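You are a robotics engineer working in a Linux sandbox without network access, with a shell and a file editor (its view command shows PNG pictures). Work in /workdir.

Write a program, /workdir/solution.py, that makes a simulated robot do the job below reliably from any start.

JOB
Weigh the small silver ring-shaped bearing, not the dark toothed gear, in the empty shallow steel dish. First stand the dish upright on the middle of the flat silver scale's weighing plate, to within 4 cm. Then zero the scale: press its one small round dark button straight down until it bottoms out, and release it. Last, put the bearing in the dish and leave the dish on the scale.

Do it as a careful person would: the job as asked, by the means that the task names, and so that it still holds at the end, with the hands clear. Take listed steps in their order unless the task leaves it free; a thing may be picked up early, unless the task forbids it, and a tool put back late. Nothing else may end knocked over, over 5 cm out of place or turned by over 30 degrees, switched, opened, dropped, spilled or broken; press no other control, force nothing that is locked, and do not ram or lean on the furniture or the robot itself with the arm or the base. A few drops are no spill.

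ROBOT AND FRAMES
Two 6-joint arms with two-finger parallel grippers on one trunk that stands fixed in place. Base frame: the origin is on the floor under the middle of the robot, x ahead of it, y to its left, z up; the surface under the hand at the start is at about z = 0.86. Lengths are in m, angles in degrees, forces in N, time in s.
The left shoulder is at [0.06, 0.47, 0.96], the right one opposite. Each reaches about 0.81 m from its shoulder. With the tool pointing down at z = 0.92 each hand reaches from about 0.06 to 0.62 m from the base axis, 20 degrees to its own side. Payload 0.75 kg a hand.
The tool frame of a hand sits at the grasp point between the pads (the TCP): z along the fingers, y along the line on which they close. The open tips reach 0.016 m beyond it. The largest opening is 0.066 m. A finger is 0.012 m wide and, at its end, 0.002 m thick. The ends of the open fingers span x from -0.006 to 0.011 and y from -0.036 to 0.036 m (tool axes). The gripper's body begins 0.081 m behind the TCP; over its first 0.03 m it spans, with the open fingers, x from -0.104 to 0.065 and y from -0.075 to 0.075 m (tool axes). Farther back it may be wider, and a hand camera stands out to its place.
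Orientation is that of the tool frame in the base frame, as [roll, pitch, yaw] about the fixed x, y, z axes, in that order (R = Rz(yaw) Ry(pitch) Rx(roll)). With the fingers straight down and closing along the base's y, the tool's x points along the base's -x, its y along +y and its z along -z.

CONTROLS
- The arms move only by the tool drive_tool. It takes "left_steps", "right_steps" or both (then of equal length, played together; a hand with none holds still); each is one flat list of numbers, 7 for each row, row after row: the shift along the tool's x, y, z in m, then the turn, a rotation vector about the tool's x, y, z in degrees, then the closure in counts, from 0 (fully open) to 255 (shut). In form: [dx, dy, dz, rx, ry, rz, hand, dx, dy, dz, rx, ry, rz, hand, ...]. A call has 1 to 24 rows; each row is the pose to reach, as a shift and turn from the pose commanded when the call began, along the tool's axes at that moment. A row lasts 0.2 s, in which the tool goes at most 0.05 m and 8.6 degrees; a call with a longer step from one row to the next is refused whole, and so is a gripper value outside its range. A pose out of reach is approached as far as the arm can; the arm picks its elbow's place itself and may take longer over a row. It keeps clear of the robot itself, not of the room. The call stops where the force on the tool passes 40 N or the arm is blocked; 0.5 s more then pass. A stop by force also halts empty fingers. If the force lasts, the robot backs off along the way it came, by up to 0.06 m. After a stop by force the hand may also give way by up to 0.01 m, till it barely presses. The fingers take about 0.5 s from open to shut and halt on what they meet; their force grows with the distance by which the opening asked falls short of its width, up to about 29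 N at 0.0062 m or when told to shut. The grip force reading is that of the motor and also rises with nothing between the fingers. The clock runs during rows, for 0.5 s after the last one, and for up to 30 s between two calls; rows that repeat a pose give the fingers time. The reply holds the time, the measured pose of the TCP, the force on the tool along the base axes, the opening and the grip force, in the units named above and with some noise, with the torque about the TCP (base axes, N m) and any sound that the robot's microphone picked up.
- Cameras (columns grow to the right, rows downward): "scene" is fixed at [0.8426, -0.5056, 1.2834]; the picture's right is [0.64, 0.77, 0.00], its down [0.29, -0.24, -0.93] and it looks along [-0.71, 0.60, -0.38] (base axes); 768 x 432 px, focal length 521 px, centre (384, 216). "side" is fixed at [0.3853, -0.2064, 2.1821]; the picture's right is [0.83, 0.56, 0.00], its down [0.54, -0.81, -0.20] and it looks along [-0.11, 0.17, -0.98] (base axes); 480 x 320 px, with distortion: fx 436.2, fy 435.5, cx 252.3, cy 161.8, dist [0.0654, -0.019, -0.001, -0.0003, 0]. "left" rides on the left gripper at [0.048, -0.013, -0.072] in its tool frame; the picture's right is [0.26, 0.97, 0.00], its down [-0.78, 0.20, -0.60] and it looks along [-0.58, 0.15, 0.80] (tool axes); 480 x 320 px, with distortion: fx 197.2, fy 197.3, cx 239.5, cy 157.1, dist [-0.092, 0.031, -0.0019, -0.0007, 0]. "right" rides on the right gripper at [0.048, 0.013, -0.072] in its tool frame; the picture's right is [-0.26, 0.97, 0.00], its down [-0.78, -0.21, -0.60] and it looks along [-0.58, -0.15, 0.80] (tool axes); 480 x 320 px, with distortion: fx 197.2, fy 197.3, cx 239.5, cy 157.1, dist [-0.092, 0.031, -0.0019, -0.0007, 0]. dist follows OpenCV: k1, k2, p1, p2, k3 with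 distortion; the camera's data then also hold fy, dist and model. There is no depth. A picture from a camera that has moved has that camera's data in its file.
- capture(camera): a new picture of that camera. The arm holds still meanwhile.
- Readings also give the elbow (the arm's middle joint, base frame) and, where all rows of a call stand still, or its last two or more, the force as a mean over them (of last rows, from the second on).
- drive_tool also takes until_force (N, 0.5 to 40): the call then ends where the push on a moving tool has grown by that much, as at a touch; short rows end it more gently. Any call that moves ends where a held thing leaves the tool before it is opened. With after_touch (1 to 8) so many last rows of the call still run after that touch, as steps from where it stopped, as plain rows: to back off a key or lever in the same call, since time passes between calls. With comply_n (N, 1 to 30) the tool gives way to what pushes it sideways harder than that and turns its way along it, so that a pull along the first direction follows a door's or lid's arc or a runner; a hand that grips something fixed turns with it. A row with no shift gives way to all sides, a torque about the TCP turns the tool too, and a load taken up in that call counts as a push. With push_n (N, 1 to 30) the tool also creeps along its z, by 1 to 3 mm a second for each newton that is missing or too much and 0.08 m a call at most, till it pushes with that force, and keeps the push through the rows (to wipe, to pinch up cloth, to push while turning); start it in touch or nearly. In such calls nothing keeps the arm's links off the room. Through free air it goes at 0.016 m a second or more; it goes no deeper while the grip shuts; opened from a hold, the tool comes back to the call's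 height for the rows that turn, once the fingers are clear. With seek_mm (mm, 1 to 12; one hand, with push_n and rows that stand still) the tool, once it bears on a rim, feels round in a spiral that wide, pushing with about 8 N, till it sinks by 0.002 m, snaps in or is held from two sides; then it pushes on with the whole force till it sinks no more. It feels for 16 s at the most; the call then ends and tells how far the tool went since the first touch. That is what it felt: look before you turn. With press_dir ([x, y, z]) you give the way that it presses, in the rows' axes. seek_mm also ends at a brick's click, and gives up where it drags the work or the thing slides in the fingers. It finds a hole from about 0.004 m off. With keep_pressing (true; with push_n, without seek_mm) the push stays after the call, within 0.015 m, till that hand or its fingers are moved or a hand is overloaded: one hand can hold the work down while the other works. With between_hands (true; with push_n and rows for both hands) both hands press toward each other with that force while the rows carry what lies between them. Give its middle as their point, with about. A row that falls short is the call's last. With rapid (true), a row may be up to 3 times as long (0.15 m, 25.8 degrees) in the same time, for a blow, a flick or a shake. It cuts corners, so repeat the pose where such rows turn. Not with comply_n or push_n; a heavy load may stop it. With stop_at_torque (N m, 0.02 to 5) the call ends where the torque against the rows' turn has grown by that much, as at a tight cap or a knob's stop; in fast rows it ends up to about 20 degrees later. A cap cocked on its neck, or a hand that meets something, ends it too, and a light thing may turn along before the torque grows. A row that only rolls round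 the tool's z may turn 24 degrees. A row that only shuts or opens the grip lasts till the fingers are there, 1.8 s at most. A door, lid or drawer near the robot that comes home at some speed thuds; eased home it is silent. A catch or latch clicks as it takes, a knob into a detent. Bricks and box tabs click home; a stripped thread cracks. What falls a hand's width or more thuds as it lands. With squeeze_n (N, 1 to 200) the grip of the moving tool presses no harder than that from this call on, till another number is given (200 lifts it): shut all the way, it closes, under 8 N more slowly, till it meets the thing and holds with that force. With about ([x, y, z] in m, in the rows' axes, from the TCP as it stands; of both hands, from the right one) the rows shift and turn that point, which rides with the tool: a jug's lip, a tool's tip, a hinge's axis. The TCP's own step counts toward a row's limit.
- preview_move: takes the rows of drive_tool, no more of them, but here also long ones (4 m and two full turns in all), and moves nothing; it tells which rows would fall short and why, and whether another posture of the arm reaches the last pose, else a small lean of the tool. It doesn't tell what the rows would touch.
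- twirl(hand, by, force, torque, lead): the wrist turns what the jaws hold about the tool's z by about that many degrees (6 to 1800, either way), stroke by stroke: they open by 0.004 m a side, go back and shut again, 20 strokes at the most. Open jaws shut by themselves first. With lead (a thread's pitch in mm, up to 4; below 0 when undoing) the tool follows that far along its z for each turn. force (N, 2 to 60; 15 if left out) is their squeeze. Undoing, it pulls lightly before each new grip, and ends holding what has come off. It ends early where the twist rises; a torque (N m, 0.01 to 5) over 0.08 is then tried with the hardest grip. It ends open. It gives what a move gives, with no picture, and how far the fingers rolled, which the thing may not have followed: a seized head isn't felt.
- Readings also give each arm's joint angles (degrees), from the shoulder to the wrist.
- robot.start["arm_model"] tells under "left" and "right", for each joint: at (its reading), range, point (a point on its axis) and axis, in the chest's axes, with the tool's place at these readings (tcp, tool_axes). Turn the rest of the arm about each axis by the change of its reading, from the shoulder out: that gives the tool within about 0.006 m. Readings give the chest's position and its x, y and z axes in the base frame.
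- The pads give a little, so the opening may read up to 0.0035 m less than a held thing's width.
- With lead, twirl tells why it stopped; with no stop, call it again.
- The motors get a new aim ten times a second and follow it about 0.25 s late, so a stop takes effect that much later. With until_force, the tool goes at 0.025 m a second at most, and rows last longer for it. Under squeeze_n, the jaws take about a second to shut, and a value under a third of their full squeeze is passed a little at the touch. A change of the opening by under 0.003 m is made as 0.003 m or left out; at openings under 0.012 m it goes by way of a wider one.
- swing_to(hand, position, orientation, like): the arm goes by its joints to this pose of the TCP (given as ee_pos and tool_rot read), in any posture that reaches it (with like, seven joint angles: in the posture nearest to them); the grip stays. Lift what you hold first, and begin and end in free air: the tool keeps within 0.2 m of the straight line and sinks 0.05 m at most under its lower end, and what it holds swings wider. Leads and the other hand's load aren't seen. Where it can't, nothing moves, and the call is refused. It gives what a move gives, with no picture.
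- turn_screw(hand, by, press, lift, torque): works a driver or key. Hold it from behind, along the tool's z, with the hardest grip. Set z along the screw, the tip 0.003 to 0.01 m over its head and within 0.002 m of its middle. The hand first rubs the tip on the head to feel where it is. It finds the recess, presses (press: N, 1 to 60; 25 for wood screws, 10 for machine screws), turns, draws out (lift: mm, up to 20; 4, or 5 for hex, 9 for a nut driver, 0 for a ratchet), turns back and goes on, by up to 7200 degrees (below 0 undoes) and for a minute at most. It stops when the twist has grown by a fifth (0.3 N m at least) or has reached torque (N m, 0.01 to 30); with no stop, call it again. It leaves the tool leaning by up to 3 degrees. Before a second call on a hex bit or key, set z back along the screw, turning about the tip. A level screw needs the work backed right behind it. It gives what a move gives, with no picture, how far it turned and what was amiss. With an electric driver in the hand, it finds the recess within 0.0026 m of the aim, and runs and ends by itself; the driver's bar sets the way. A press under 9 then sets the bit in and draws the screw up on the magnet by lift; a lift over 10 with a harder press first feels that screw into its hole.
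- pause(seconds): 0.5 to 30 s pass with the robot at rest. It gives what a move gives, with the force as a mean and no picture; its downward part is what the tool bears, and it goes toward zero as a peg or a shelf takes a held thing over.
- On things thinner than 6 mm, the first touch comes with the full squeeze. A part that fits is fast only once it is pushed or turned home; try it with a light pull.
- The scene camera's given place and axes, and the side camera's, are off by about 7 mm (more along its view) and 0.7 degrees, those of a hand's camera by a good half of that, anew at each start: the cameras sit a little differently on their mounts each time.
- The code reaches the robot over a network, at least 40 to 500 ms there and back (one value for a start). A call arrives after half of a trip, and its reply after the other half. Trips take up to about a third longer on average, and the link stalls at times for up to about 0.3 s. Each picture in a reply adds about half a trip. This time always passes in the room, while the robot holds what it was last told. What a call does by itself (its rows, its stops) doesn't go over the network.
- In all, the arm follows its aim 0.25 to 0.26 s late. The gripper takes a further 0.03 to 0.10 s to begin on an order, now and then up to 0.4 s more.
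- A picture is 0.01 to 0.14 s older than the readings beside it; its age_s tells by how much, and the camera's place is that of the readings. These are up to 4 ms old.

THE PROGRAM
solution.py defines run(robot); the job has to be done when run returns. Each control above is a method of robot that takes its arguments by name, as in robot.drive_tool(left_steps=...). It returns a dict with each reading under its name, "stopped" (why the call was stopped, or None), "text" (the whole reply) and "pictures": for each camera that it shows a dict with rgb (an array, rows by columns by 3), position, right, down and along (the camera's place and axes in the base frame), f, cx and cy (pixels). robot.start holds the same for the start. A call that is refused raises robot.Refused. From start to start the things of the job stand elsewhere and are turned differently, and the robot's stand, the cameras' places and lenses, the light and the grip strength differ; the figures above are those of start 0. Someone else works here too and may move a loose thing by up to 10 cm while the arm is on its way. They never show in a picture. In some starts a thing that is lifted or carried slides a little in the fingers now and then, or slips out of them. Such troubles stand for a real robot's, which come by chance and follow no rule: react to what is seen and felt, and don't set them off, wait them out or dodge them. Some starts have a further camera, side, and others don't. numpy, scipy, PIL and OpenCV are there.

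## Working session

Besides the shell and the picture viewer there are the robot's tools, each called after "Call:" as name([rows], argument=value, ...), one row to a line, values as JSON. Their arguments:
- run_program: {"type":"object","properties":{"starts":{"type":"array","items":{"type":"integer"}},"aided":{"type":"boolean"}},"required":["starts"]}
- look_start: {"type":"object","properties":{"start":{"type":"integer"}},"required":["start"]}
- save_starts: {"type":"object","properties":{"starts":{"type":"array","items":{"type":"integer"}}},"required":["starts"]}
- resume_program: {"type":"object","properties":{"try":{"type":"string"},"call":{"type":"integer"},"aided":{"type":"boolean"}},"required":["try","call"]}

Start 0 reads:
time: 0.0
left_ee_pos: [0.2685, 0.1099, 1.1165]
left_tool_rot: [179.5, -0.4, 180.0]
left_wrist_force: [1.1, -0.3, -0.5]
left_ft_torque: [0.01, -0.03, 0.0]
left_grip_width: 0.066
left_grasp_force: 0.0
left_joint angles: [59.9, 13.8, 0.0, 61.0, 0.1, 106.0, 59.8]
left_elbow: [0.1251, 0.3581, 1.2371]
right_ee_pos: [0.2689, -0.1098, 1.1161]
right_tool_rot: [-179.5, -0.3, -179.9]
right_wrist_force: [-0.5, 0.3, -0.3]
right_ft_torque: [0.01, -0.04, 0.04]
right_grip_width: 0.066
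right_grasp_force: 0.1
right_joint angles: [59.9, 13.7, 0.0, 61.1, 0.1, 105.8, 59.8]
right_elbow: [0.125, -0.359, 1.2369]
chest position: [-0.0001, -0.0, 0.9599]
chest axes: [[1.0, -0.0002, 0.0], [0.0002, 1.0, 0.0], [0.0, 0.0, 1.0]]
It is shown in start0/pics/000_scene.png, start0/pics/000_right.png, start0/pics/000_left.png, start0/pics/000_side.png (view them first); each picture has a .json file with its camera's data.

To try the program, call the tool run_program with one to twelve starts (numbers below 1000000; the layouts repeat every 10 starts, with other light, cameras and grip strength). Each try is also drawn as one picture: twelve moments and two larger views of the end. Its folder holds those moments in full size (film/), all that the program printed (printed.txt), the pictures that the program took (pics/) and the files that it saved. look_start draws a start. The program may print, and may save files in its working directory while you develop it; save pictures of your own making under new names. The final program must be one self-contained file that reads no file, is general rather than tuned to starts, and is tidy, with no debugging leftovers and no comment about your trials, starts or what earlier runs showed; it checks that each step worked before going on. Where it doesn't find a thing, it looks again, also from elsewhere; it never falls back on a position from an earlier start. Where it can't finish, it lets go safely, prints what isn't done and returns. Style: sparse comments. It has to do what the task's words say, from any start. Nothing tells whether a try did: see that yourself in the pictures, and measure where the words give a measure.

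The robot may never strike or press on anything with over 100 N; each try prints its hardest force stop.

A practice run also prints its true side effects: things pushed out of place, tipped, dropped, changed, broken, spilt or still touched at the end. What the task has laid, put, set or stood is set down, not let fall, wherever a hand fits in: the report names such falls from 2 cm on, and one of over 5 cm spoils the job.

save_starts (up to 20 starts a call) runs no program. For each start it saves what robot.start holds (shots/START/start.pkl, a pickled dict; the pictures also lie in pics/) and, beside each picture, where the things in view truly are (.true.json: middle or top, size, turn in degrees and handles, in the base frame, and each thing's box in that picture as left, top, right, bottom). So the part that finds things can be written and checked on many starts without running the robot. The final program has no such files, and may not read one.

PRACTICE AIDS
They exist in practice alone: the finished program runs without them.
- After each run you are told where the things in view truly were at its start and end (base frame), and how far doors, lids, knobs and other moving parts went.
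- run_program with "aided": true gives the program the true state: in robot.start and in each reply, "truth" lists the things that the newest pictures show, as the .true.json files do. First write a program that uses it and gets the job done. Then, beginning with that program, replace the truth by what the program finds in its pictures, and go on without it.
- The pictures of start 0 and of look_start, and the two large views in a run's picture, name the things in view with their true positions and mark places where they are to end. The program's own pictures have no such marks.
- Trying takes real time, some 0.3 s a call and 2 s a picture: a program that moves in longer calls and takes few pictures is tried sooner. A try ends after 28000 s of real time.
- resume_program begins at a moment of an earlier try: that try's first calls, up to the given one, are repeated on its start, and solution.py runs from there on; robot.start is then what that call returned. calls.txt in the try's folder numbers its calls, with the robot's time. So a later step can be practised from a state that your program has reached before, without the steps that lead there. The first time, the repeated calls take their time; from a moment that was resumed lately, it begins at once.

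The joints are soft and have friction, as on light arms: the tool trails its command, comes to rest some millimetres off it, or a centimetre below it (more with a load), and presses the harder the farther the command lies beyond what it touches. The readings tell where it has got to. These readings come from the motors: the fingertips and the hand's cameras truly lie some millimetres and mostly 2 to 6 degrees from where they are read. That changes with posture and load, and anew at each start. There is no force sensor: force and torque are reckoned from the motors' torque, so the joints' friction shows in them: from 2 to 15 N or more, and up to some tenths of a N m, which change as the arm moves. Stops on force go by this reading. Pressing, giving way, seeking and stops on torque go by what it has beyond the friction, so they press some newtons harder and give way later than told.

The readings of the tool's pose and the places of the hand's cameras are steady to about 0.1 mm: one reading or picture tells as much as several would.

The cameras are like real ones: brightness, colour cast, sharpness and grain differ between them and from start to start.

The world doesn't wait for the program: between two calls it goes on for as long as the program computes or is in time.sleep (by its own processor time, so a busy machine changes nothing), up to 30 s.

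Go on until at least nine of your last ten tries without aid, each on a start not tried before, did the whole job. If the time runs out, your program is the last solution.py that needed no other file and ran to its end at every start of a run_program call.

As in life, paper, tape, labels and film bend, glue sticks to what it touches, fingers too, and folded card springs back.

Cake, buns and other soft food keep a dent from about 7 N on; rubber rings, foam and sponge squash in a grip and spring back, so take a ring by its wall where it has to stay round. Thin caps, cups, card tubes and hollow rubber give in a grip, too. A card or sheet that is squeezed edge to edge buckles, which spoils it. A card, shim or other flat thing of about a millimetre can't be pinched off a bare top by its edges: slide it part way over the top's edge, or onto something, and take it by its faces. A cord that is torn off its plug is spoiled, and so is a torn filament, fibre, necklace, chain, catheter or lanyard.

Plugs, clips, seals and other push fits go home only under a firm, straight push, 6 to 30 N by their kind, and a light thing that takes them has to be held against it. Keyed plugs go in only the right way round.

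```bash
cd /workdir && ls -laR . | head -50 && cat start0/pics/*.json && nproc && free -g && python3 -c "import cv2, scipy, numpy; print(cv2.__version__, scipy.__version__, numpy.__version__)"; python3 --version; pip list 2>/dev/null
```

```text
.:
total 16
drwxr-xr-x  4 agent agent 4096 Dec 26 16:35 .
drwxr-xr-x 22 root  root  4096 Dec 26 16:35 ..
drwxr-xr-x  2 agent agent 4096 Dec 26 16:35 pics
drwxr-xr-x  3 agent agent 4096 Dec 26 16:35 start0

./pics:
total 8
drwxr-xr-x 2 agent agent 4096 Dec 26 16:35 .
drwxr-xr-x 4 agent agent 4096 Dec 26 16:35 ..

./start0:
total 12
drwxr-xr-x 3 agent agent 4096 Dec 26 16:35 .
drwxr-xr-x 4 agent agent 4096 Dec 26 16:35 ..
drwxr-xr-x 2 agent agent 4096 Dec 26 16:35 pics

./start0/pics:
total 1144
drwxr-xr-x 2 agent agent   4096 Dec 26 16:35 .
drwxr-xr-x 3 agent agent   4096 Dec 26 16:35 ..
-rw-r--r-- 1 agent agent    273 Jan  1  1970 000_left.json
-rw-r--r-- 1 agent agent 213685 Jan  1  1970 000_left.png
-rw-r--r-- 1 agent agent    279 Jan  1  1970 000_right.json
-rw-r--r-- 1 agent agent 222356 Jan  1  1970 000_right.png
-rw-r--r-- 1 agent agent    198 Jan  1  1970 000_scene.json
-rw-r--r-- 1 agent agent 473047 Jan  1  1970 000_scene.png
-rw-r--r-- 1 agent agent    275 Jan  1  1970 000_side.json
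-rw-r--r-- 1 agent agent 225913 Jan  1  1970 000_side.png
{"position": [0.2209, 0.0963, 1.1891], "right": [-0.2551, 0.9669, 0.0103], "down": [0.78, 0.1995, 0.5931], "along": [0.5714, 0.1594, -0.805], "f": 197.2, "cx": 239.5, "cy": 157.1, "fy": 197.3, "dist": [-0.092, 0.031, -0.0019, -0.0007, 0], "model": "radial", "age_s": 0.095}{"position": [0.2212, -0.0977, 1.1884], "right": [0.2549, 0.9669, -0.0095], "down": [0.7792, -0.1996, 0.5942], "along": [0.5726, -0.1589, -0.8043], "f": 197.2, "cx": 239.5, "cy": 157.1, "fy": 197.3, "dist": [-0.092, 0.031, -0.0019, -0.0007, 0], "model": "radial", "age_s": 0.105}{"position": [0.8426, -0.5056, 1.2834], "right": [0.6434, 0.7656, 0.0], "down": [0.2887, -0.2426, -0.9262], "along": [-0.7091, 0.5959, -0.3771], "f": 520.6, "cx": 384.0, "cy": 216.0, "age_s": 0.096}{"position": [0.3853, -0.2064, 2.1821], "right": [0.8318, 0.555, 0.0], "down": [0.5434, -0.8144, -0.2033], "along": [-0.1129, 0.1691, -0.9791], "f": 436.2, "cx": 252.3, "cy": 161.8, "fy": 435.5, "dist": [0.0654, -0.019, -0.001, -0.0003, 0], "model": "radial", "age_s": 0.107}2
               total        used        free      shared  buff/cache   available
Mem:               3           0           3           0           0           3
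Swap:              0           0           0
4.12.0 1.16.1 2.3.5
Python 3.13.15
```

View /workdir/start0/pics/000_scene.png

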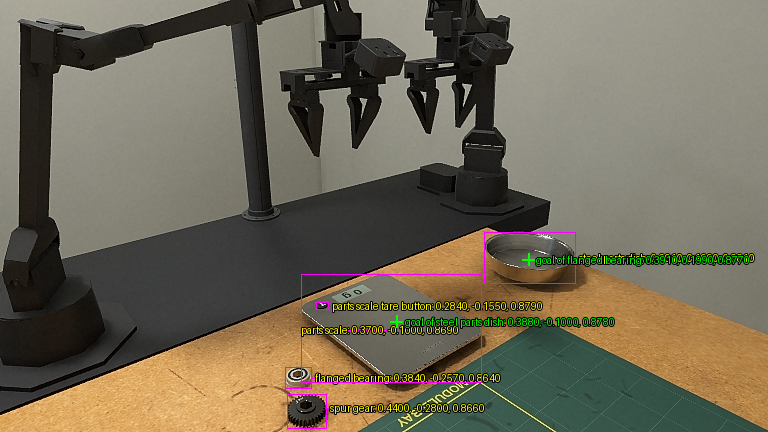

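View /workdir/start0/pics/000_right.png

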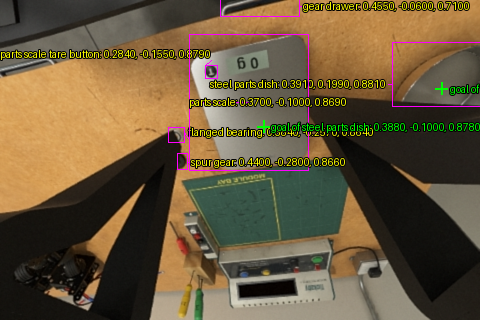

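View /workdir/start0/pics/000_left.png

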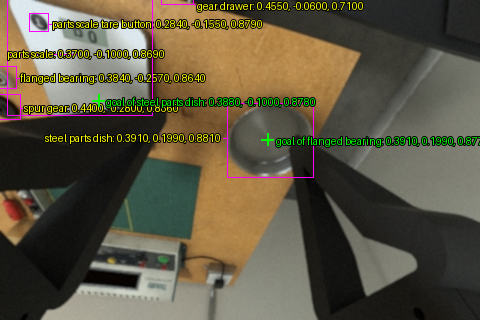

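View /workdir/start0/pics/000_side.png

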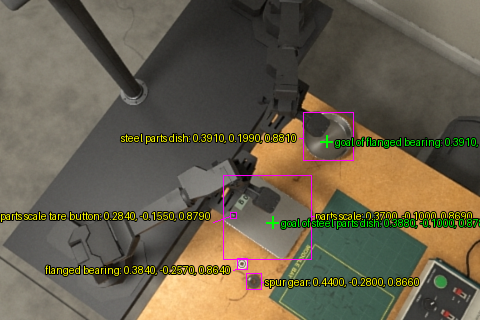

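Call:
save_starts(starts=[0,1,2,3,4,5,6,7,8,9,10,11,12,13,14,15,16,17,18,19])

```text
shots/0: start.pkl, pics/000_scene.true.json, pics/000_right.true.json, pics/000_left.true.json, pics/000_side.true.json
shots/1: start.pkl, pics/000_scene.true.json, pics/000_right.true.json, pics/000_left.true.json, pics/000_side.true.json
shots/2: start.pkl, pics/000_scene.true.json, pics/000_right.true.json, pics/000_left.true.json, pics/000_side.true.json
shots/3: start.pkl, pics/000_scene.true.json, pics/000_right.true.json, pics/000_left.true.json, pics/000_side.true.json
shots/4: start.pkl, pics/000_scene.true.json, pics/000_right.true.json, pics/000_left.true.json, pics/000_side.true.json
shots/5: start.pkl, pics/000_scene.true.json, pics/000_right.true.json, pics/000_left.true.json, pics/000_side.true.json
shots/6: start.pkl, pics/000_scene.true.json, pics/000_right.true.json, pics/000_left.true.json, pics/000_side.true.json
shots/7: start.pkl, pics/000_scene.true.json, pics/000_right.true.json, pics/000_left.true.json, pics/000_side.true.json
shots/8: start.pkl, pics/000_scene.true.json, pics/000_right.true.json, pics/000_left.true.json, pics/000_side.true.json
shots/9: start.pkl, pics/000_scene.true.json, pics/000_right.true.json, pics/000_left.true.json, pics/000_side.true.json
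shots/10: start.pkl, pics/000_scene.true.json, pics/000_right.true.json, pics/000_left.true.json, pics/000_side.true.json
shots/11: start.pkl, pics/000_scene.true.json, pics/000_right.true.json, pics/000_left.true.json, pics/000_side.true.json
shots/12: start.pkl, pics/000_scene.true.json, pics/000_right.true.json, pics/000_left.true.json, pics/000_side.true.json
shots/13: start.pkl, pics/000_scene.true.json, pics/000_right.true.json, pics/000_left.true.json, pics/000_side.true.json
shots/14: start.pkl, pics/000_scene.true.json, pics/000_right.true.json, pics/000_left.true.json, pics/000_side.true.json
shots/15: start.pkl, pics/000_scene.true.json, pics/000_right.true.json, pics/000_left.true.json, pics/000_side.true.json
shots/16: start.pkl, pics/000_scene.true.json, pics/000_right.true.json, pics/000_left.true.json, pics/000_side.true.json
shots/17: start.pkl, pics/000_scene.true.json, pics/000_right.true.json, pics/000_left.true.json, pics/000_side.true.json
shots/18: start.pkl, pics/000_scene.true.json, pics/000_right.true.json, pics/000_left.true.json, pics/000_side.true.json
shots/19: start.pkl, pics/000_scene.true.json, pics/000_right.true.json, pics/000_left.true.json, pics/000_side.true.json
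```

```bash
cd /workdir && ls shots/0 shots/0/pics && cat shots/0/pics/000_scene.true.json && python3 -c "
import pickle
s=pickle.load(open('shots/0/start.pkl','rb'))
for k,v in s.items():
    if k=='pictures':
        for c,p in v.items():
            print(c,{kk:(vv.shape if kk=='rgb' else vv) for kk,vv in p.items()})
    else: print(k,repr(v))
"
```

```text
shots/0:
pics
start.pkl

shots/0/pics:
000_left.json
000_left.png
000_left.true.json
000_right.json
000_right.png
000_right.true.json
000_scene.json
000_scene.png
000_scene.true.json
000_side.json
000_side.png
000_side.true.json
{"time_s": 0.0, "things": [{"name": "steel parts dish", "centre": [0.391, 0.199, 0.881], "size": [0.15, 0.146, 0.042], "yaw": -58.0, "tilt": 0, "foot_top_z": [0.86, 0.902], "box": [484, 232, 575, 283]}, {"name": "parts scale pan", "top": [0.388, -0.1, 0.878], "size": [0.146, 0.14], "yaw": -90.0}, {"name": "parts scale tare button", "centre": [0.284, -0.155, 0.879], "handles": [[0.284, -0.155, 0.881]], "moves": "slides", "axis": [0.0, 0.0, -1.0], "now": -0.0, "shut_open": [0.0, 0.002], "box": [316, 302, 328, 309]}, {"name": "flanged bearing", "centre": [0.384, -0.257, 0.864], "size": [0.03, 0.03, 0.009], "yaw": -32.0, "tilt": 0, "foot_top_z": [0.86, 0.869], "box": [285, 367, 311, 388]}, {"name": "parts scale", "centre": [0.37, -0.1, 0.869], "size": [0.17, 0.22, 0.018], "yaw": -90.0, "tilt": 0, "foot_top_z": [0.86, 0.878], "box": [301, 274, 481, 382]}, {"name": "spur gear", "centre": [0.44, -0.28, 0.866], "size": [0.043, 0.043, 0.012], "yaw": -90.0, "tilt": 0, "foot_top_z": [0.86, 0.872], "box": [287, 394, 326, 428]}, {"name": "gear drawer", "centre": [0.455, -0.06, 0.71], "handles": [[0.207, -0.06, 0.724]], "moves": "slides", "axis": [-1.0, 0.0, 0.0], "now": 0.0, "shut_open": [0.0, 0.4]}]}stopped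 None
text 'time: 0.0\nleft_ee_pos: [0.2685, 0.1099, 1.1165]\nleft_tool_rot: [179.5, -0.4, 180.0]\nleft_wrist_force: [1.1, -0.3, -0.5]\nleft_ft_torque: [0.01, -0.03, 0.0]\nleft_grip_width: 0.066\nleft_grasp_force: 0.0\nleft_joint angles: [59.9, 13.8, 0.0, 61.0, 0.1, 106.0, 59.8]\nleft_elbow: [0.1251, 0.3581, 1.2371]\nright_ee_pos: [0.2689, -0.1098, 1.1161]\nright_tool_rot: [-179.5, -0.3, -179.9]\nright_wrist_force: [-0.5, 0.3, -0.3]\nright_ft_torque: [0.01, -0.04, 0.04]\nright_grip_width: 0.066\nright_grasp_force: 0.1\nright_joint angles: [59.9, 13.7, 0.0, 61.1, 0.1, 105.8, 59.8]\nright_elbow: [0.125, -0.359, 1.2369]\nchest position: [-0.0001, -0.0, 0.9599]\nchest axes: [[1.0, -0.0002, 0.0], [0.0002, 1.0, 0.0], [0.0, 0.0, 1.0]]'
time 0.0
left_ee_pos [0.2685, 0.1099, 1.1165]
left_tool_rot [179.5, -0.4, 180.0]
left_wrist_force [1.1, -0.3, -0.5]
left_ft_torque [0.01, -0.03, 0.0]
left_grip_width 0.066
left_grasp_force 0.0
left_joint angles [59.9, 13.8, 0.0, 61.0, 0.1, 106.0, 59.8]
left_elbow [0.1251, 0.3581, 1.2371]
right_ee_pos [0.2689, -0.1098, 1.1161]
right_tool_rot [-179.5, -0.3, -179.9]
right_wrist_force [-0.5, 0.3, -0.3]
right_ft_torque [0.01, -0.04, 0.04]
right_grip_width 0.066
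right_grasp_force 0.1
right_joint angles [59.9, 13.7, 0.0, 61.1, 0.1, 105.8, 59.8]
right_elbow [0.125, -0.359, 1.2369]
chest position [-0.0001, -0.0, 0.9599]
chest axes [[1.0, -0.0002, 0.0], [0.0002, 1.0, 0.0], [0.0, 0.0, 1.0]]
scene {'position': array([ 0.8426, -0.5056,  1.2834]), 'right': array([0.6434, 0.7656, 0.    ]), 'down': array([ 0.2887, -0.2426, -0.9262]), 'along': array([-0.7091,  0.5959, -0.3771]), 'f': 520.6, 'cx': 384.0, 'cy': 216.0, 'age_s': 0.096, 'rgb': (432, 768, 3)}
right {'position': array([ 0.2212, -0.0977,  1.1884]), 'right': array([ 0.2549,  0.9669, -0.0095]), 'down': array([ 0.7792, -0.1996,  0.5942]), 'along': array([ 0.5726, -0.1589, -0.8043]), 'f': 197.2, 'cx': 239.5, 'cy': 157.1, 'fy': 197.3, 'dist': array([-0.092 ,  0.031 , -0.0019, -0.0007,  0.    ]), 'model': 'radial', 'age_s': 0.105, 'rgb': (320, 480, 3)}
left {'position': array([0.2209, 0.0963, 1.1891]), 'right': array([-0.2551,  0.9669,  0.0103]), 'down': array([0.78  , 0.1995, 0.5931]), 'along': array([ 0.5714,  0.1594, -0.805 ]), 'f': 197.2, 'cx': 239.5, 'cy': 157.1, 'fy': 197.3, 'dist': array([-0.092 ,  0.031 , -0.0019, -0.0007,  0.    ]), 'model': 'radial', 'age_s': 0.095, 'rgb': (320, 480, 3)}
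side {'position': array([ 0.3853, -0.2064,  2.1821]), 'right': array([0.8318, 0.555 , 0.    ]), 'down': array([ 0.5434, -0.8144, -0.2033]), 'along': array([-0.1129,  0.1691, -0.9791]), 'f': 436.2, 'cx': 252.3, 'cy': 161.8, 'fy': 435.5, 'dist': array([ 0.0654, -0.019 , -0.001 , -0.0003,  0.    ]), 'model': 'radial', 'age_s': 0.107, 'rgb': (320, 480, 3)}
arm_model {'left': {'at': [59.87, 13.76, 0.0, 60.96, 0.11, 105.96, 59.83], 'range': [[-175.0, 175.0], [-104.0, 70.0], [0.0, 0.0], [2.0, 178.0], [-175.0, 175.0], [-105.0, 126.0], [-175.0, 175.0]], 'point': [[0.06, 0.47, -0.0481], [0.06, 0.47, 0.0], [0.06, 0.47, 0.0], [0.1248, 0.3583, 0.2772], [0.2217, 0.1914, 0.33], [0.2701, 0.108, 0.3563], [0.2693, 0.109, 0.2516]], 'axis': [[0.0, 0.0, -1.0], [0.8649, 0.502, 0.0], [0.0, 0.0, 0.0], [0.8649, 0.502, 0.0], [-0.4842, 0.8343, -0.2636], [0.8651, 0.5015, -0.0019], [0.0076, -0.0092, 0.9999]], 'slides': [False, False, False, False, False, False, False], 'tcp': [0.2687, 0.1098, 0.1566], 'tool_axes': [[-1.0, 0.0004, 0.0068], [0.0005, 1.0, 0.0092], [-0.0068, 0.0092, -0.9999]]}, 'right': {'at': [59.86, 13.68, 0.0, 61.14, 0.06, 105.76, 59.76], 'range': [[-175.0, 175.0], [-104.0, 70.0], [0.0, 0.0], [2.0, 178.0], [-175.0, 175.0], [-105.0, 126.0], [-175.0, 175.0]], 'point': [[0.06, -0.47, -0.048], [0.06, -0.47, 0.0], [0.06, -0.47, 0.0], [0.1247, -0.3586, 0.2774], [0.2216, -0.1916, 0.3298], [0.27, -0.1082, 0.3559], [0.2694, -0.1091, 0.2512]], 'axis': [[0.0, 0.0, 1.0], [-0.8648, 0.5021, 0.0], [0.0, 0.0, 0.0], [-0.8648, 0.5021, 0.0], [0.4846, 0.8347, 0.2618], [-0.865, 0.5018, 0.0011], [-0.0061, -0.0083, -0.9999]], 'slides': [False, False, False, False, False, False, False], 'tcp': [0.2689, -0.1098, 0.1562], 'tool_axes': [[-1.0, -0.0013, 0.0053], [-0.0014, 1.0, -0.0083], [-0.0053, -0.0083, -1.0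]]}}
```

```bash
cd /workdir && python3 -c "
import json,glob,pickle
for i in range(20):
    d={}
    for f in glob.glob(f'shots/{i}/pics/*.true.json'):
        j=json.load(open(f))
        L=j if isinstance(j,list) else j.get('things',j)
        for t in L:
            d[t['name']]=t
    s=pickle.load(open(f'shots/{i}/start.pkl','rb'))
    print(i,list(s['pictures']),s['left_ee_pos'],s['right_ee_pos'],s['chest position'],s['pictures']['scene']['position'])
    for n,t in sorted(d.items()):
        print('   ',{k:v for k,v in t.items() if 'box' not in k})
" | head -150
```

```text
0 ['scene', 'right', 'left', 'side'] [0.2685, 0.1099, 1.1165] [0.2689, -0.1098, 1.1161] [-0.0001, -0.0, 0.9599] [ 0.8426 -0.5056  1.2834]
    {'name': 'flanged bearing', 'centre': [0.384, -0.257, 0.864], 'size': [0.03, 0.03, 0.009], 'yaw': -32.0, 'tilt': 0, 'foot_top_z': [0.86, 0.869]}
    {'name': 'gear drawer', 'centre': [0.455, -0.06, 0.71], 'handles': [[0.207, -0.06, 0.724]], 'moves': 'slides', 'axis': [-1.0, 0.0, 0.0], 'now': 0.0, 'shut_open': [0.0, 0.4]}
    {'name': 'parts scale', 'centre': [0.37, -0.1, 0.869], 'size': [0.17, 0.22, 0.018], 'yaw': -90.0, 'tilt': 0, 'foot_top_z': [0.86, 0.878]}
    {'name': 'parts scale pan', 'top': [0.388, -0.1, 0.878], 'size': [0.146, 0.14], 'yaw': -90.0}
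    {'name': 'parts scale tare button', 'centre': [0.284, -0.155, 0.879], 'handles': [[0.284, -0.155, 0.881]], 'moves': 'slides', 'axis': [0.0, 0.0, -1.0], 'now': -0.0, 'shut_open': [0.0, 0.002]}
    {'name': 'spur gear', 'centre': [0.44, -0.28, 0.866], 'size': [0.043, 0.043, 0.012], 'yaw': -90.0, 'tilt': 0, 'foot_top_z': [0.86, 0.872]}
    {'name': 'steel parts dish', 'centre': [0.391, 0.199, 0.881], 'size': [0.15, 0.146, 0.042], 'yaw': -58.0, 'tilt': 0, 'foot_top_z': [0.86, 0.902]}
1 ['scene', 'right', 'left', 'side'] [0.2731, 0.0984, 1.1229] [0.3136, -0.165, 1.0878] [0.0002, 0.0001, 0.9601] [ 1.025  -0.0659  1.3312]
    {'name': 'cap screw', 'centre': [0.57, -0.437, 0.864], 'size': [0.009, 0.009, 0.036], 'yaw': -42.0, 'tilt': 87, 'foot_top_z': [0.857, 0.871]}
    {'name': 'flanged bearing', 'centre': [0.267, -0.356, 0.864], 'size': [0.03, 0.03, 0.009], 'yaw': 180.0, 'tilt': 0, 'foot_top_z': [0.86, 0.869]}
    {'name': 'gear drawer', 'centre': [0.455, -0.06, 0.71], 'handles': [[0.207, -0.06, 0.724]], 'moves': 'slides', 'axis': [-1.0, 0.0, 0.0], 'now': 0.0, 'shut_open': [0.0, 0.4]}
    {'name': 'parts scale', 'centre': [0.37, -0.1, 0.869], 'size': [0.17, 0.22, 0.018], 'yaw': -90.0, 'tilt': 0, 'foot_top_z': [0.86, 0.878]}
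    {'name': 'parts scale pan', 'top': [0.388, -0.1, 0.878], 'size': [0.146, 0.14], 'yaw': -90.0}
    {'name': 'parts scale tare button', 'centre': [0.284, -0.155, 0.879], 'handles': [[0.284, -0.155, 0.881]], 'moves': 'slides', 'axis': [0.0, 0.0, -1.0], 'now': -0.0, 'shut_open': [0.0, 0.002]}
    {'name': 'rubber test mat', 'centre': [0.655, -0.103, 0.861], 'size': [0.38, 0.31, 0.003], 'yaw': -90.0, 'tilt': 0, 'foot_top_z': [0.86, 0.863]}
    {'name': 'spur gear', 'centre': [0.44, -0.28, 0.866], 'size': [0.043, 0.043, 0.012], 'yaw': -90.0, 'tilt': 0, 'foot_top_z': [0.86, 0.872]}
    {'name': 'steel parts dish', 'centre': [0.326, 0.229, 0.881], 'size': [0.15, 0.146, 0.042], 'yaw': -70.0, 'tilt': 0, 'foot_top_z': [0.86, 0.902]}
2 ['scene', 'right', 'left', 'side'] [0.2788, 0.0806, 1.0878] [0.3651, -0.3048, 1.0891] [0.0, 0.0001, 0.9599] [0.983  0.2298 1.3005]
    {'name': 'cap screw', 'centre': [0.57, -0.487, 0.864], 'size': [0.009, 0.009, 0.036], 'yaw': -42.0, 'tilt': 87, 'foot_top_z': [0.857, 0.871]}
    {'name': 'flanged bearing', 'centre': [0.279, -0.324, 0.864], 'size': [0.03, 0.03, 0.009], 'yaw': 166.0, 'tilt': 0, 'foot_top_z': [0.86, 0.869]}
    {'name': 'gear drawer', 'centre': [0.455, -0.11, 0.71], 'handles': [[0.207, -0.11, 0.724]], 'moves': 'slides', 'axis': [-1.0, 0.0, 0.0], 'now': 0.0, 'shut_open': [0.0, 0.4]}
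    {'name': 'parts scale', 'centre': [0.37, -0.15, 0.869], 'size': [0.17, 0.22, 0.018], 'yaw': -90.0, 'tilt': 0, 'foot_top_z': [0.86, 0.878]}
    {'name': 'parts scale pan', 'top': [0.388, -0.15, 0.878], 'size': [0.146, 0.14], 'yaw': -90.0}
    {'name': 'parts scale tare button', 'centre': [0.284, -0.205, 0.879], 'handles': [[0.284, -0.205, 0.881]], 'moves': 'slides', 'axis': [0.0, 0.0, -1.0], 'now': -0.0, 'shut_open': [0.0, 0.002]}
    {'name': 'rubber test mat', 'centre': [0.655, -0.153, 0.861], 'size': [0.38, 0.31, 0.003], 'yaw': -90.0, 'tilt': 0, 'foot_top_z': [0.86, 0.863]}
    {'name': 'spur gear', 'centre': [0.44, -0.33, 0.866], 'size': [0.043, 0.043, 0.012], 'yaw': -90.0, 'tilt': 0, 'foot_top_z': [0.86, 0.872]}
    {'name': 'steel parts dish', 'centre': [0.433, 0.147, 0.881], 'size': [0.15, 0.146, 0.042], 'yaw': 141.0, 'tilt': 0, 'foot_top_z': [0.86, 0.902]}
3 ['scene', 'right', 'left', 'side'] [0.2825, 0.0683, 1.0869] [0.2986, -0.1904, 1.0894] [-0.0001, 0.0001, 0.9601] [0.4619 0.6136 1.3262]
    {'name': 'cap screw', 'centre': [0.614, -0.365, 0.864], 'size': [0.009, 0.009, 0.036], 'yaw': -97.0, 'tilt': 87, 'foot_top_z': [0.857, 0.871]}
    {'name': 'flanged bearing', 'centre': [0.361, -0.277, 0.864], 'size': [0.03, 0.03, 0.009], 'yaw': 32.0, 'tilt': 0, 'foot_top_z': [0.86, 0.869]}
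    {'name': 'parts scale', 'centre': [0.42, -0.1, 0.869], 'size': [0.17, 0.22, 0.018], 'yaw': -90.0, 'tilt': 0, 'foot_top_z': [0.86, 0.878]}
    {'name': 'parts scale pan', 'top': [0.438, -0.1, 0.878], 'size': [0.146, 0.14], 'yaw': -90.0}
    {'name': 'parts scale tare button', 'centre': [0.334, -0.155, 0.879], 'handles': [[0.334, -0.155, 0.881]], 'moves': 'slides', 'axis': [0.0, 0.0, -1.0], 'now': -0.0, 'shut_open': [0.0, 0.002]}
    {'name': 'spur gear', 'centre': [0.49, -0.28, 0.866], 'size': [0.043, 0.043, 0.012], 'yaw': -90.0, 'tilt': 0, 'foot_top_z': [0.86, 0.872]}
    {'name': 'steel parts dish', 'centre': [0.417, 0.089, 0.881], 'size': [0.15, 0.146, 0.042], 'yaw': -8.0, 'tilt': 0, 'foot_top_z': [0.86, 0.902]}
4 ['scene', 'right', 'left', 'side'] [0.2768, 0.0872, 1.0878] [0.3024, -0.185, 1.1358] [-0.0, 0.0001, 0.9601] [0.9056 0.3433 1.325 ]
    {'name': 'cap screw', 'centre': [0.587, -0.388, 0.864], 'size': [0.009, 0.009, 0.036], 'yaw': -152.0, 'tilt': 87, 'foot_top_z': [0.857, 0.871]}
    {'name': 'flanged bearing', 'centre': [0.3, -0.287, 0.864], 'size': [0.03, 0.03, 0.009], 'yaw': 57.0, 'tilt': 0, 'foot_top_z': [0.86, 0.869]}
    {'name': 'parts scale', 'centre': [0.42, -0.1, 0.869], 'size': [0.17, 0.22, 0.018], 'yaw': -90.0, 'tilt': 0, 'foot_top_z': [0.86, 0.878]}
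    {'name': 'parts scale pan', 'top': [0.438, -0.1, 0.878], 'size': [0.146, 0.14], 'yaw': -90.0}
    {'name': 'parts scale tare button', 'centre': [0.334, -0.155, 0.879], 'handles': [[0.334, -0.155, 0.881]], 'moves': 'slides', 'axis': [0.0, 0.0, -1.0], 'now': -0.0, 'shut_open': [0.0, 0.002]}
    {'name': 'spur gear', 'centre': [0.49, -0.28, 0.866], 'size': [0.043, 0.043, 0.012], 'yaw': -90.0, 'tilt': 0, 'foot_top_z': [0.86, 0.872]}
    {'name': 'steel parts dish', 'centre': [0.356, 0.148, 0.881], 'size': [0.15, 0.146, 0.042], 'yaw': -140.0, 'tilt': 0, 'foot_top_z': [0.86, 0.902]}
5 ['scene', 'right', 'left', 'side'] [0.2766, 0.0894, 1.0882] [0.3458, -0.2358, 1.0885] [0.0, 0.0, 0.96] [ 0.9931 -0.1937  1.2651]
    {'name': 'cap screw', 'centre': [0.57, -0.437, 0.864], 'size': [0.009, 0.009, 0.036], 'yaw': -42.0, 'tilt': 87, 'foot_top_z': [0.857, 0.871]}
    {'name': 'flanged bearing', 'centre': [0.312, -0.294, 0.864], 'size': [0.03, 0.03, 0.009], 'yaw': -40.0, 'tilt': 0, 'foot_top_z': [0.86, 0.869]}
    {'name': 'gear drawer', 'centre': [0.455, -0.06, 0.71], 'handles': [[0.207, -0.06, 0.724]], 'moves': 'slides', 'axis': [-1.0, 0.0, 0.0], 'now': 0.0, 'shut_open': [0.0, 0.4]}
    {'name': 'parts scale', 'centre': [0.37, -0.1, 0.869], 'size': [0.17, 0.22, 0.018], 'yaw': -90.0, 'tilt': 0, 'foot_top_z': [0.86, 0.878]}
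    {'name': 'parts scale pan', 'top': [0.388, -0.1, 0.878], 'size': [0.146, 0.14], 'yaw': -90.0}
    {'name': 'parts scale tare button', 'centre': [0.284, -0.155, 0.879], 'handles': [[0.284, -0.155, 0.881]], 'moves': 'slides', 'axis': [0.0, 0.0, -1.0], 'now': -0.0, 'shut_open': [0.0, 0.002]}
    {'name': 'rubber test mat', 'centre': [0.655, -0.103, 0.861], 'size': [0.38, 0.31, 0.003], 'yaw': -90.0, 'tilt': 0, 'foot_top_z': [0.86, 0.863]}
    {'name': 'spur gear', 'centre': [0.44, -0.28, 0.866], 'size': [0.043, 0.043, 0.012], 'yaw': -90.0, 'tilt': 0, 'foot_top_z': [0.86, 0.872]}
    {'name': 'steel parts dish', 'centre': [0.345, 0.16, 0.881], 'size': [0.15, 0.146, 0.042], 'yaw': -44.0, 'tilt': 0, 'foot_top_z': [0.86, 0.902]}
6 ['scene', 'right', 'left', 'side'] [0.2668, 0.1139, 1.1227] [0.258, -0.1332, 1.1237] [-0.0001, -0.0001, 0.9601] [ 1.0554 -0.1142  1.1877]
    {'name': 'cap screw', 'centre': [0.564, -0.315, 0.864], 'size': [0.009, 0.009, 0.036], 'yaw': -97.0, 'tilt': 87, 'foot_top_z': [0.857, 0.871]}
    {'name': 'flanged bearing', 'centre': [0.25, -0.309, 0.864], 'size': [0.03, 0.03, 0.009], 'yaw': -38.0, 'tilt': 0, 'foot_top_z': [0.86, 0.869]}
    {'name': 'parts scale', 'centre': [0.37, -0.05, 0.869], 'size': [0.17, 0.22, 0.018], 'yaw': -90.0, 'tilt': 0, 'foot_top_z': [0.86, 0.878]}
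    {'name': 'parts scale pan', 'top': [0.388, -0.05, 0.878], 'size': [0.146, 0.14], 'yaw': -90.0}
    {'name': 'parts scale tare button', 'centre': [0.284, -0.105, 0.879], 'handles': [[0.284, -0.105, 0.881]], 'moves': 'slides', 'axis': [0.0, 0.0, -1.0], 'now': -0.0, 'shut_open': [0.0, 0.002]}
    {'name': 'spur gear', 'centre': [0.44, -0.23, 0.866], 'size': [0.043, 0.043, 0.012], 'yaw': -90.0, 'tilt': 0, 'foot_top_z': [0.86, 0.872]}
    {'name': 'steel parts dish', 'centre': [0.409, 0.25, 0.881], 'size': [0.15, 0.146, 0.042], 'yaw': -85.0, 'tilt': 0, 'foot_top_z': [0.86, 0.902]}
7 ['scene', 'right', 'left', 'side'] [0.2744, 0.0961, 1.0876] [0.2897, -0.204, 1.1282] [-0.0002, 0.0001, 0.96] [0.5013 0.7174 1.2422]
    {'name': 'cap screw', 'centre': [0.564, -0.365, 0.864], 'size': [0.009, 0.009, 0.036], 'yaw': -97.0, 'tilt': 87, 'foot_top_z': [0.857, 0.871]}
    {'name': 'flanged bearing', 'centre': [0.362, -0.31, 0.864], 'size': [0.03, 0.03, 0.009], 'yaw': 87.0, 'tilt': 0, 'foot_top_z': [0.86, 0.869]}
    {'name': 'gear drawer', 'centre': [0.455, -0.06, 0.71], 'handles': [[0.207, -0.06, 0.724]], 'moves': 'slides', 'axis': [-1.0, 0.0, 0.0], 'now': 0.0, 'shut_open': [0.0, 0.4]}
    {'name': 'parts scale', 'centre': [0.37, -0.1, 0.869], 'size': [0.17, 0.22, 0.018], 'yaw': -90.0, 'tilt': 0, 'foot_top_z': [0.86, 0.878]}
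    {'name': 'parts scale pan', 'top': [0.388, -0.1, 0.878], 'size': [0.146, 0.14], 'yaw': -90.0}
    {'name': 'parts scale tare button', 'centre': [0.284, -0.155, 0.879], 'handles': [[0.284, -0.155, 0.881]], 'moves': 'slides', 'axis': [0.0, 0.0, -1.0], 'now': -0.0, 'shut_open': [0.0, 0.002]}
    {'name': 'spur gear', 'centre': [0.44, -0.28, 0.866], 'size': [0.043, 0.043, 0.012], 'yaw': -90.0, 'tilt': 0, 'foot_top_z': [0.86, 0.872]}
    {'name': 'steel parts dish', 'centre': [0.331, 0.186, 0.881], 'size': [0.15, 0.146, 0.042], 'yaw': 6.0, 'tilt': 0, 'foot_top_z': [0.86, 0.902]}
8 ['scene', 'right', 'left', 'side'] [0.273, 0.0996, 1.1149] [0.2667, -0.115, 1.0881] [-0.0001, -0.0002, 0.9601] [0.913  0.4043 1.194 ]
    {'name': 'cap screw', 'centre': [0.564, -0.365, 0.864], 'size': [0.009, 0.009, 0.036], 'yaw': -97.0, 'tilt': 87, 'foot_top_z': [0.857, 0.871]}
    {'name': 'flanged bearing', 'centre': [0.279, -0.222, 0.864], 'size': [0.03, 0.03, 0.009], 'yaw': -11.0, 'tilt': 0, 'foot_top_z': [0.86, 0.869]}
    {'name': 'gear drawer', 'centre': [0.455, -0.06, 0.71], 'handles': [[0.207, -0.06, 0.724]], 'moves': 'slides', 'axis': [-1.0, 0.0, 0.0], 'now': 0.0, 'shut_open': [0.0, 0.4]}
    {'name': 'parts scale', 'centre': [0.37, -0.1, 0.869], 'size': [0.17, 0.22, 0.018], 'yaw': -90.0, 'tilt': 0, 'foot_top_z': [0.86, 0.878]}
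    {'name': 'parts scale pan', 'top': [0.388, -0.1, 0.878], 'size': [0.146, 0.14], 'yaw': -90.0}
    {'name': 'parts scale tare button', 'centre': [0.284, -0.155, 0.879], 'handles': [[0.284, -0.155, 0.881]], 'moves': 'slides', 'axis': [0.0, 0.0, -1.0], 'now': -0.0, 'shut_open': [0.0, 0.002]}
    {'name': 'rubber test mat', 'centre': [0.655, -0.103, 0.861], 'size': [0.38, 0.31, 0.003], 'yaw': -90.0, 'tilt': 0, 'foot_top_z': [0.86, 0.863]}
    {'name': 'spur gear', 'centre': [0.44, -0.28, 0.866], 'size': [0.043, 0.043, 0.012], 'yaw': -90.0, 'tilt': 0, 'foot_top_z': [0.86, 0.872]}
    {'name': 'steel parts dish', 'centre': [0.347, 0.212, 0.881], 'size': [0.15, 0.146, 0.042], 'yaw': 8.0, 'tilt': 0, 'foot_top_z': [0.86, 0.902]}
9 ['scene', 'right', 'left', 'side'] [0.2851, 0.0555, 1.0873] [0.3135, -0.1656, 1.1115] [-0.0, -0.0001, 0.9601] [1.0065 0.1629 1.2451]
    {'name': 'cap screw', 'centre': [0.614, -0.365, 0.864], 'size': [0.009, 0.009, 0.036], 'yaw': -97.0, 'tilt': 87, 'foot_top_z': [0.857, 0.871]}
    {'name': 'flanged bearing', 'centre': [0.345, -0.301, 0.864], 'size': [0.03, 0.03, 0.009], 'yaw': -47.0, 'tilt': 0, 'foot_top_z': [0.86, 0.869]}
    {'name': 'parts scale', 'centre': [0.42, -0.1, 0.869], 'size': [0.17, 0.22, 0.018], 'yaw': -90.0, 'tilt': 0, 'foot_top_z': [0.86, 0.878]}
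    {'name': 'parts scale pan', 'top': [0.438, -0.1, 0.878], 'size': [0.146, 0.14], 'yaw': -90.0}
    {'name': 'parts scale tare button', 'centre': [0.334, -0.155, 0.879], 'handles': [[0.334, -0.155, 0.881]], 'moves': 'slides', 'axis': [0.0, 0.0, -1.0], 'now': -0.0, 'shut_open': [0.0, 0.002]}
    {'name': 'spur gear', 'centre': [0.49, -0.28, 0.866], 'size': [0.043, 0.043, 0.012], 'yaw': -90.0, 'tilt': 0, 'foot_top_z': [0.86, 0.872]}
    {'name': 'steel parts dish', 'centre': [0.444, 0.104, 0.881], 'size': [0.15, 0.146, 0.042], 'yaw': 168.0, 'tilt': 0, 'foot_top_z': [0.86, 0.902]}
10 ['scene', 'right', 'left', 'side'] [0.2697, 0.1075, 1.0882] [0.3088, -0.1737, 1.0891] [-0.0, 0.0001, 0.96] [ 0.7    -0.5952  1.3628]
    {'name': 'cap screw', 'centre': [0.57, -0.437, 0.864], 'size': [0.009, 0.009, 0.036], 'yaw': -42.0, 'tilt': 87, 'foot_top_z': [0.857, 0.871]}
    {'name': 'flanged bearing', 'centre': [0.384, -0.257, 0.864], 'size': [0.03, 0.03, 0.009], 'yaw': -32.0, 'tilt': 0, 'foot_top_z': [0.86, 0.869]}
    {'name': 'gear drawer', 'centre': [0.455, -0.06, 0.71], 'handles': [[0.207, -0.06, 0.724]], 'moves': 'slides', 'axis': [-1.0, 0.0, 0.0], 'now': 0.0, 'shut_open': [0.0, 0.4]}
    {'name': 'parts scale', 'centre': [0.37, -0.1, 0.869], 'size': [0.17, 0.22, 0.018], 'yaw': -90.0, 'tilt': 0, 'foot_top_z': [0.86, 0.878]}
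    {'name': 'parts scale pan', 'top': [0.388, -0.1, 0.878], 'size': [0.146, 0.14], 'yaw': -90.0}
    {'name': 'parts scale tare button', 'centre': [0.284, -0.155, 0.879], 'handles': [[0.284, -0.155, 0.881]], 'moves': 'slides', 'axis': [0.0, 0.0, -1.0], 'now': -0.0, 'shut_open': [0.0, 0.002]}
    {'name': 'rubber test mat', 'centre': [0.655, -0.103, 0.861], 'size': [0.38, 0.31, 0.003], 'yaw': -90.0, 'tilt': 0, 'foot_top_z': [0.86, 0.863]}
    {'name': 'spur gear', 'centre': [0.44, -0.28, 0.866], 'size': [0.043, 0.043, 0.012], 'yaw': -90.0, 'tilt': 0, 'foot_top_z': [0.86, 0.872]}
    {'name': 'steel parts dish', 'centre': [0.391, 0.199, 0.881], 'size': [0.15, 0.146, 0.042], 'yaw': -58.0, 'tilt': 0, 'foot_top_z': [0.86, 0.902]}
11 ['scene', 'right', 'left', 'side'] [0.2794, 0.0792, 1.1128] [0.2632, -0.1223, 1.0877] [0.0, -0.0001, 0.96] [ 0.9888 -0.2431  1.3468]
    {'name': 'cap screw', 'centre': [0.537, -0.388, 0.864], 'size': [0.009, 0.009, 0.036], 'yaw': -152.0, 'tilt': 87, 'foot_top_z': [0.857, 0.871]}
    {'name': 'flanged bearing', 'centre': [0.267, -0.356, 0.864], 'size': [0.03, 0.03, 0.009], 'yaw': 180.0, 'tilt': 0, 'foot_top_z': [0.86, 0.869]}
    {'name': 'gear drawer', 'centre': [0.455, -0.06, 0.71], 'handles': [[0.207, -0.06, 0.724]], 'moves': 'slides', 'axis': [-1.0, 0.0, 0.0], 'now': 0.0, 'shut_open': [0.0, 0.4]}
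    {'name': 'parts scale', 'centre': [0.37, -0.1, 0.869], 'size': [0.17, 0.22, 0.018], 'yaw': -90.0, 'tilt': 0, 'foot_top_z': [0.86, 0.878]}
    {'name': 'parts scale pan', 'top': [0.388, -0.1, 0.878], 'size': [0.146, 0.14], 'yaw': -90.0}
    {'name': 'parts scale tare button', 'centre': [0.284, -0.155, 0.879], 'handles': [[0.284, -0.155, 0.881]], 'moves': 'slides', 'axis': [0.0, 0.0, -1.0], 'now': -0.0, 'shut_open': [0.0, 0.002]}
    {'name': 'spur gear', 'centre': [0.44, -0.28, 0.866], 'size': [0.043, 0.043, 0.012], 'yaw': -90.0, 'tilt': 0, 'foot_top_z': [0.86, 0.872]}
    {'name': 'steel parts dish', 'centre': [0.326, 0.229, 0.881], 'size': [0.15, 0.146, 0.042], 'yaw': -70.0, 'tilt': 0, 'foot_top_z': [0.86, 0.902]}
12 ['scene', 'right', 'left', 'side'] [0.2823, 0.0674, 1.088] [0.3195, -0.2701, 1.0897] [0.0, 0.0002, 0.96] [ 1.0399 -0.1438  1.2662]
    {'name': 'cap screw', 'centre': [0.57, -0.487, 0.864], 'size': [0.009, 0.009, 0.036], 'yaw': -42.0, 'tilt': 87, 'foot_top_z': [0.857, 0.871]}
    {'name': 'flanged bearing', 'centre': [0.279, -0.324, 0.864], 'size': [0.03, 0.03, 0.009], 'yaw': 166.0, 'tilt': 0, 'foot_top_z': [0.86, 0.869]}
    {'name': 'gear drawer', 'centre': [0.455, -0.11, 0.71], 'handles': [[0.207, -0.11, 0.724]], 'moves': 'slides', 'axis': [-1.0, 0.0, 0.0], 'now': 0.0, 'shut_open': [0.0, 0.4]}
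    {'name': 'parts scale', 'centre': [0.37, -0.15, 0.869], 'size': [0.17, 0.22, 0.018], 'yaw': -90.0, 'tilt': 0, 'foot_top_z': [0.86, 0.878]}
    {'name': 'parts scale pan', 'top': [0.388, -0.15, 0.878], 'size': [0.146, 0.14], 'yaw': -90.0}
    {'name': 'parts scale tare button', 'centre': [0.284, -0.205, 0.879], 'handles': [[0.284, -0.205, 0.881]], 'moves': 'slides', 'axis': [0.0, 0.0, -1.0], 'now': -0.0, 'shut_open': [0.0, 0.002]}
    {'name': 'rubber test mat', 'centre': [0.655, -0.153, 0.861], 'size': [0.38, 0.31, 0.003], 'yaw': -90.0, 'tilt': 0, 'foot_top_z': [0.86, 0.863]}
    {'name': 'spur gear', 'centre': [0.44, -0.33, 0.866], 'size': [0.043, 0.043, 0.012], 'yaw': -90.0, 'tilt': 0, 'foot_top_z': [0.86, 0.872]}
    {'name': 'steel parts dish', 'centre': [0.433, 0.147, 0.881], 'size': [0.15, 0.146, 0.042], 'yaw': 141.0, 'tilt': 0, 'foot_top_z': [0.86, 0.902]}
13 ['scene', 'right', 'left', 'side'] [0.2784, 0.0838, 1.0871] [0.335, -0.2508, 1.0892] [0.0001, -0.0001, 0.9601] [0.9755 0.234  1.1524]
    {'name': 'cap screw', 'centre': [0.62, -0.437, 0.864], 'size': [0.009, 0.009, 0.036], 'yaw': -42.0, 'tilt': 87, 'foot_top_z': [0.857, 0.871]}
    {'name': 'flanged bearing', 'centre': [0.361, -0.277, 0.864], 'size': [0.03, 0.03, 0.009], 'yaw': 32.0, 'tilt': 0, 'foot_top_z': [0.86, 0.869]}
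    {'name': 'parts scale', 'centre': [0.42, -0.1, 0.869], 'size': [0.17, 0.22, 0.018], 'yaw': -90.0, 'tilt': 0, 'foot_top_z': [0.86, 0.878]}
    {'name': 'parts scale pan', 'top': [0.438, -0.1, 0.878], 'size': [0.146, 0.14], 'yaw': -90.0}
    {'name': 'parts scale tare button', 'centre': [0.334, -0.155, 0.879], 'handles': [[0.334, -0.155, 0.881]], 'moves': 'slides', 'axis': [0.0, 0.0, -1.0], 'now': -0.0, 'shut_open': [0.0, 0.002]}
    {'name': 'spur gear', 'centre': [0.49, -0.28, 0.866], 'size': [0.043, 0.043, 0.012], 'yaw': -90.0, 'tilt': 0, 'foot_top_z': [0.86, 0.872]}
    {'name': 'steel parts dish', 'centre': [0.417, 0.089, 0.881], 'size': [0.15, 0.146, 0.042], 'yaw': -8.0, 'tilt': 0, 'foot_top_z': [0.86, 0.902]}
14 ['scene', 'right', 'left', 'side'] [0.2843, 0.0584, 1.1125] [0.2616, -0.1255, 1.0881] [0.0, -0.0, 0.96] [ 0.9731 -0.8589  1.3664]
    {'name': 'flanged bearing', 'centre': [0.3, -0.287, 0.864], 'size': [0.03, 0.03, 0.009], 'yaw': 57.0, 'tilt': 0, 'foot_top_z': [0.86, 0.869]}
    {'name': 'parts scale', 'centre': [0.42, -0.1, 0.869], 'size': [0.17, 0.22, 0.018], 'yaw': -90.0, 'tilt': 0, 'foot_top_z': [0.86, 0.878]}
    {'name': 'parts scale pan', 'top': [0.438, -0.1, 0.878], 'size': [0.146, 0.14], 'yaw': -90.0}
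    {'name': 'parts scale tare button', 'centre': [0.334, -0.155, 0.879], 'handles': [[0.334, -0.155, 0.881]], 'moves': 'slides', 'axis': [0.0, 0.0, -1.0], 'now': -0.0, 'shut_open': [0.0, 0.002]}
    {'name': 'spur gear', 'centre': [0.49, -0.28, 0.866], 'size': [0.043, 0.043, 0.012], 'yaw': -90.0, 'tilt': 0, 'foot_top_z': [0.86, 0.872]}
    {'name': 'steel parts dish', 'centre': [0.356, 0.148, 0.881], 'size': [0.15, 0.146, 0.042], 'yaw': -140.0, 'tilt': 0, 'foot_top_z': [0.86, 0.902]}
15 ['scene', 'right', 'left', 'side'] [0.2854, 0.0548, 1.1098] [0.3475, -0.2334, 1.0885] [-0.0001, 0.0002, 0.96] [0.9515 0.2113 1.3304]
    {'name': 'cap screw', 'centre': [0.57, -0.437, 0.864], 'size': [0.009, 0.009, 0.036], 'yaw': -42.0, 'tilt': 87, 'foot_top_z': [0.857, 0.871]}
    {'name': 'flanged bearing', 'centre': [0.312, -0.294, 0.864], 'size': [0.03, 0.03, 0.009], 'yaw': -40.0, 'tilt': 0, 'foot_top_z': [0.86, 0.869]}
    {'name': 'gear drawer', 'centre': [0.455, -0.06, 0.71], 'handles': [[0.207, -0.06, 0.724]], 'moves': 'slides', 'axis': [-1.0, 0.0, 0.0], 'now': 0.0, 'shut_open': [0.0, 0.4]}
    {'name': 'parts scale', 'centre': [0.37, -0.1, 0.869], 'size': [0.17, 0.22, 0.018], 'yaw': -90.0, 'tilt': 0, 'foot_top_z': [0.86, 0.878]}
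    {'name': 'parts scale pan', 'top': [0.388, -0.1, 0.878], 'size': [0.146, 0.14], 'yaw': -90.0}
    {'name': 'parts scale tare button', 'centre': [0.284, -0.155, 0.879], 'handles': [[0.284, -0.155, 0.881]], 'moves': 'slides', 'axis': [0.0, 0.0, -1.0], 'now': -0.0, 'shut_open': [0.0, 0.002]}
    {'name': 'rubber test mat', 'centre': [0.655, -0.103, 0.861], 'size': [0.38, 0.31, 0.003], 'yaw': -90.0, 'tilt': 0, 'foot_top_z': [0.86, 0.863]}
    {'name': 'spur gear', 'centre': [0.44, -0.28, 0.866], 'size': [0.043, 0.043, 0.012], 'yaw': -90.0, 'tilt': 0, 'foot_top_z': [0.86, 0.872]}
    {'name': 'steel parts dish', 'centre': [0.345, 0.16, 0.881], 'size': [0.15, 0.146, 0.042], 'yaw': -44.0, 'tilt': 0, 'foot_top_z': [0.86, 0.902]}
16 ['scene', 'right', 'left', 'side'] [0.311, 0.1709, 1.1175] [0.2769, -0.0867, 1.0876] [-0.0001, 0.0, 0.9602] [ 0.789  -0.5769  1.2935]
    {'name': 'cap screw', 'centre': [0.564, -0.315, 0.864], 'size': [0.009, 0.009, 0.036], 'yaw': -97.0, 'tilt': 87, 'foot_top_z': [0.857, 0.871]}
    {'name': 'flanged bearing', 'centre': [0.25, -0.309, 0.864], 'size': [0.03, 0.03, 0.009], 'yaw': -38.0, 'tilt': 0, 'foot_top_z': [0.86, 0.869]}
    {'name': 'gear drawer', 'centre': [0.455, -0.01, 0.71], 'handles': [[0.207, -0.01, 0.724]], 'moves': 'slides', 'axis': [-1.0, 0.0, 0.0], 'now': 0.0, 'shut_open': [0.0, 0.4]}
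    {'name': 'parts scale', 'centre': [0.37, -0.05, 0.869], 'size': [0.17, 0.22, 0.018], 'yaw': -90.0, 'tilt': 0, 'foot_top_z': [0.86, 0.878]}
    {'name': 'parts scale pan', 'top': [0.388, -0.05, 0.878], 'size': [0.146, 0.14], 'yaw': -90.0}
    {'name': 'parts scale tare button', 'centre': [0.284, -0.105, 0.879], 'handles': [[0.284, -0.105, 0.881]], 'moves': 'slides', 'axis': [0.0, 0.0, -1.0], 'now': -0.0, 'shut_open': [0.0, 0.002]}Exception ignored on flushing sys.stdout:
BrokenPipeError: [Errno 32] Broken pipe
```

```bash
cd /workdir && mkdir -p dev && cat > dev/mont.py <<'E'
import cv2, numpy as np, pickle, sys
def mont(ims, cols, scale=1.0):
    h=max(i.shape[0] for i in ims); w=max(i.shape[1] for i in ims)
    rows=(len(ims)+cols-1)//cols
    M=np.zeros((rows*h,cols*w,3),np.uint8)
    for k,i in enumerate(ims):
        M[k//cols*h:k//cols*h+i.shape[0],k%cols*w:k%cols*w+i.shape[1]]=i
    return cv2.resize(M,None,fx=scale,fy=scale,interpolation=cv2.INTER_AREA) if scale!=1 else M
if __name__=='__main__':
    for cam in ['scene','right','left','side']:
        ims=[]
        for i in range(20):
            s=pickle.load(open(f'shots/{i}/start.pkl','rb'))
            if cam in s['pictures']:
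                im=s['pictures'][cam]['rgb'][:,:,::-1].copy()
                cv2.putText(im,str(i),(5,25),0,0.9,(0,255,255),2)
                ims.append(im)
        print(cam,len(ims),set(i.shape for i in ims))
        cv2.imwrite(f'dev/m_{cam}.png',mont(ims,4,0.6 if cam=='scene' else 0.9))
E
python3 dev/mont.py
```

```text
scene 20 {(432, 768, 3)}
right 20 {(320, 480, 3)}
left 20 {(320, 480, 3)}
side 20 {(320, 480, 3)}
```

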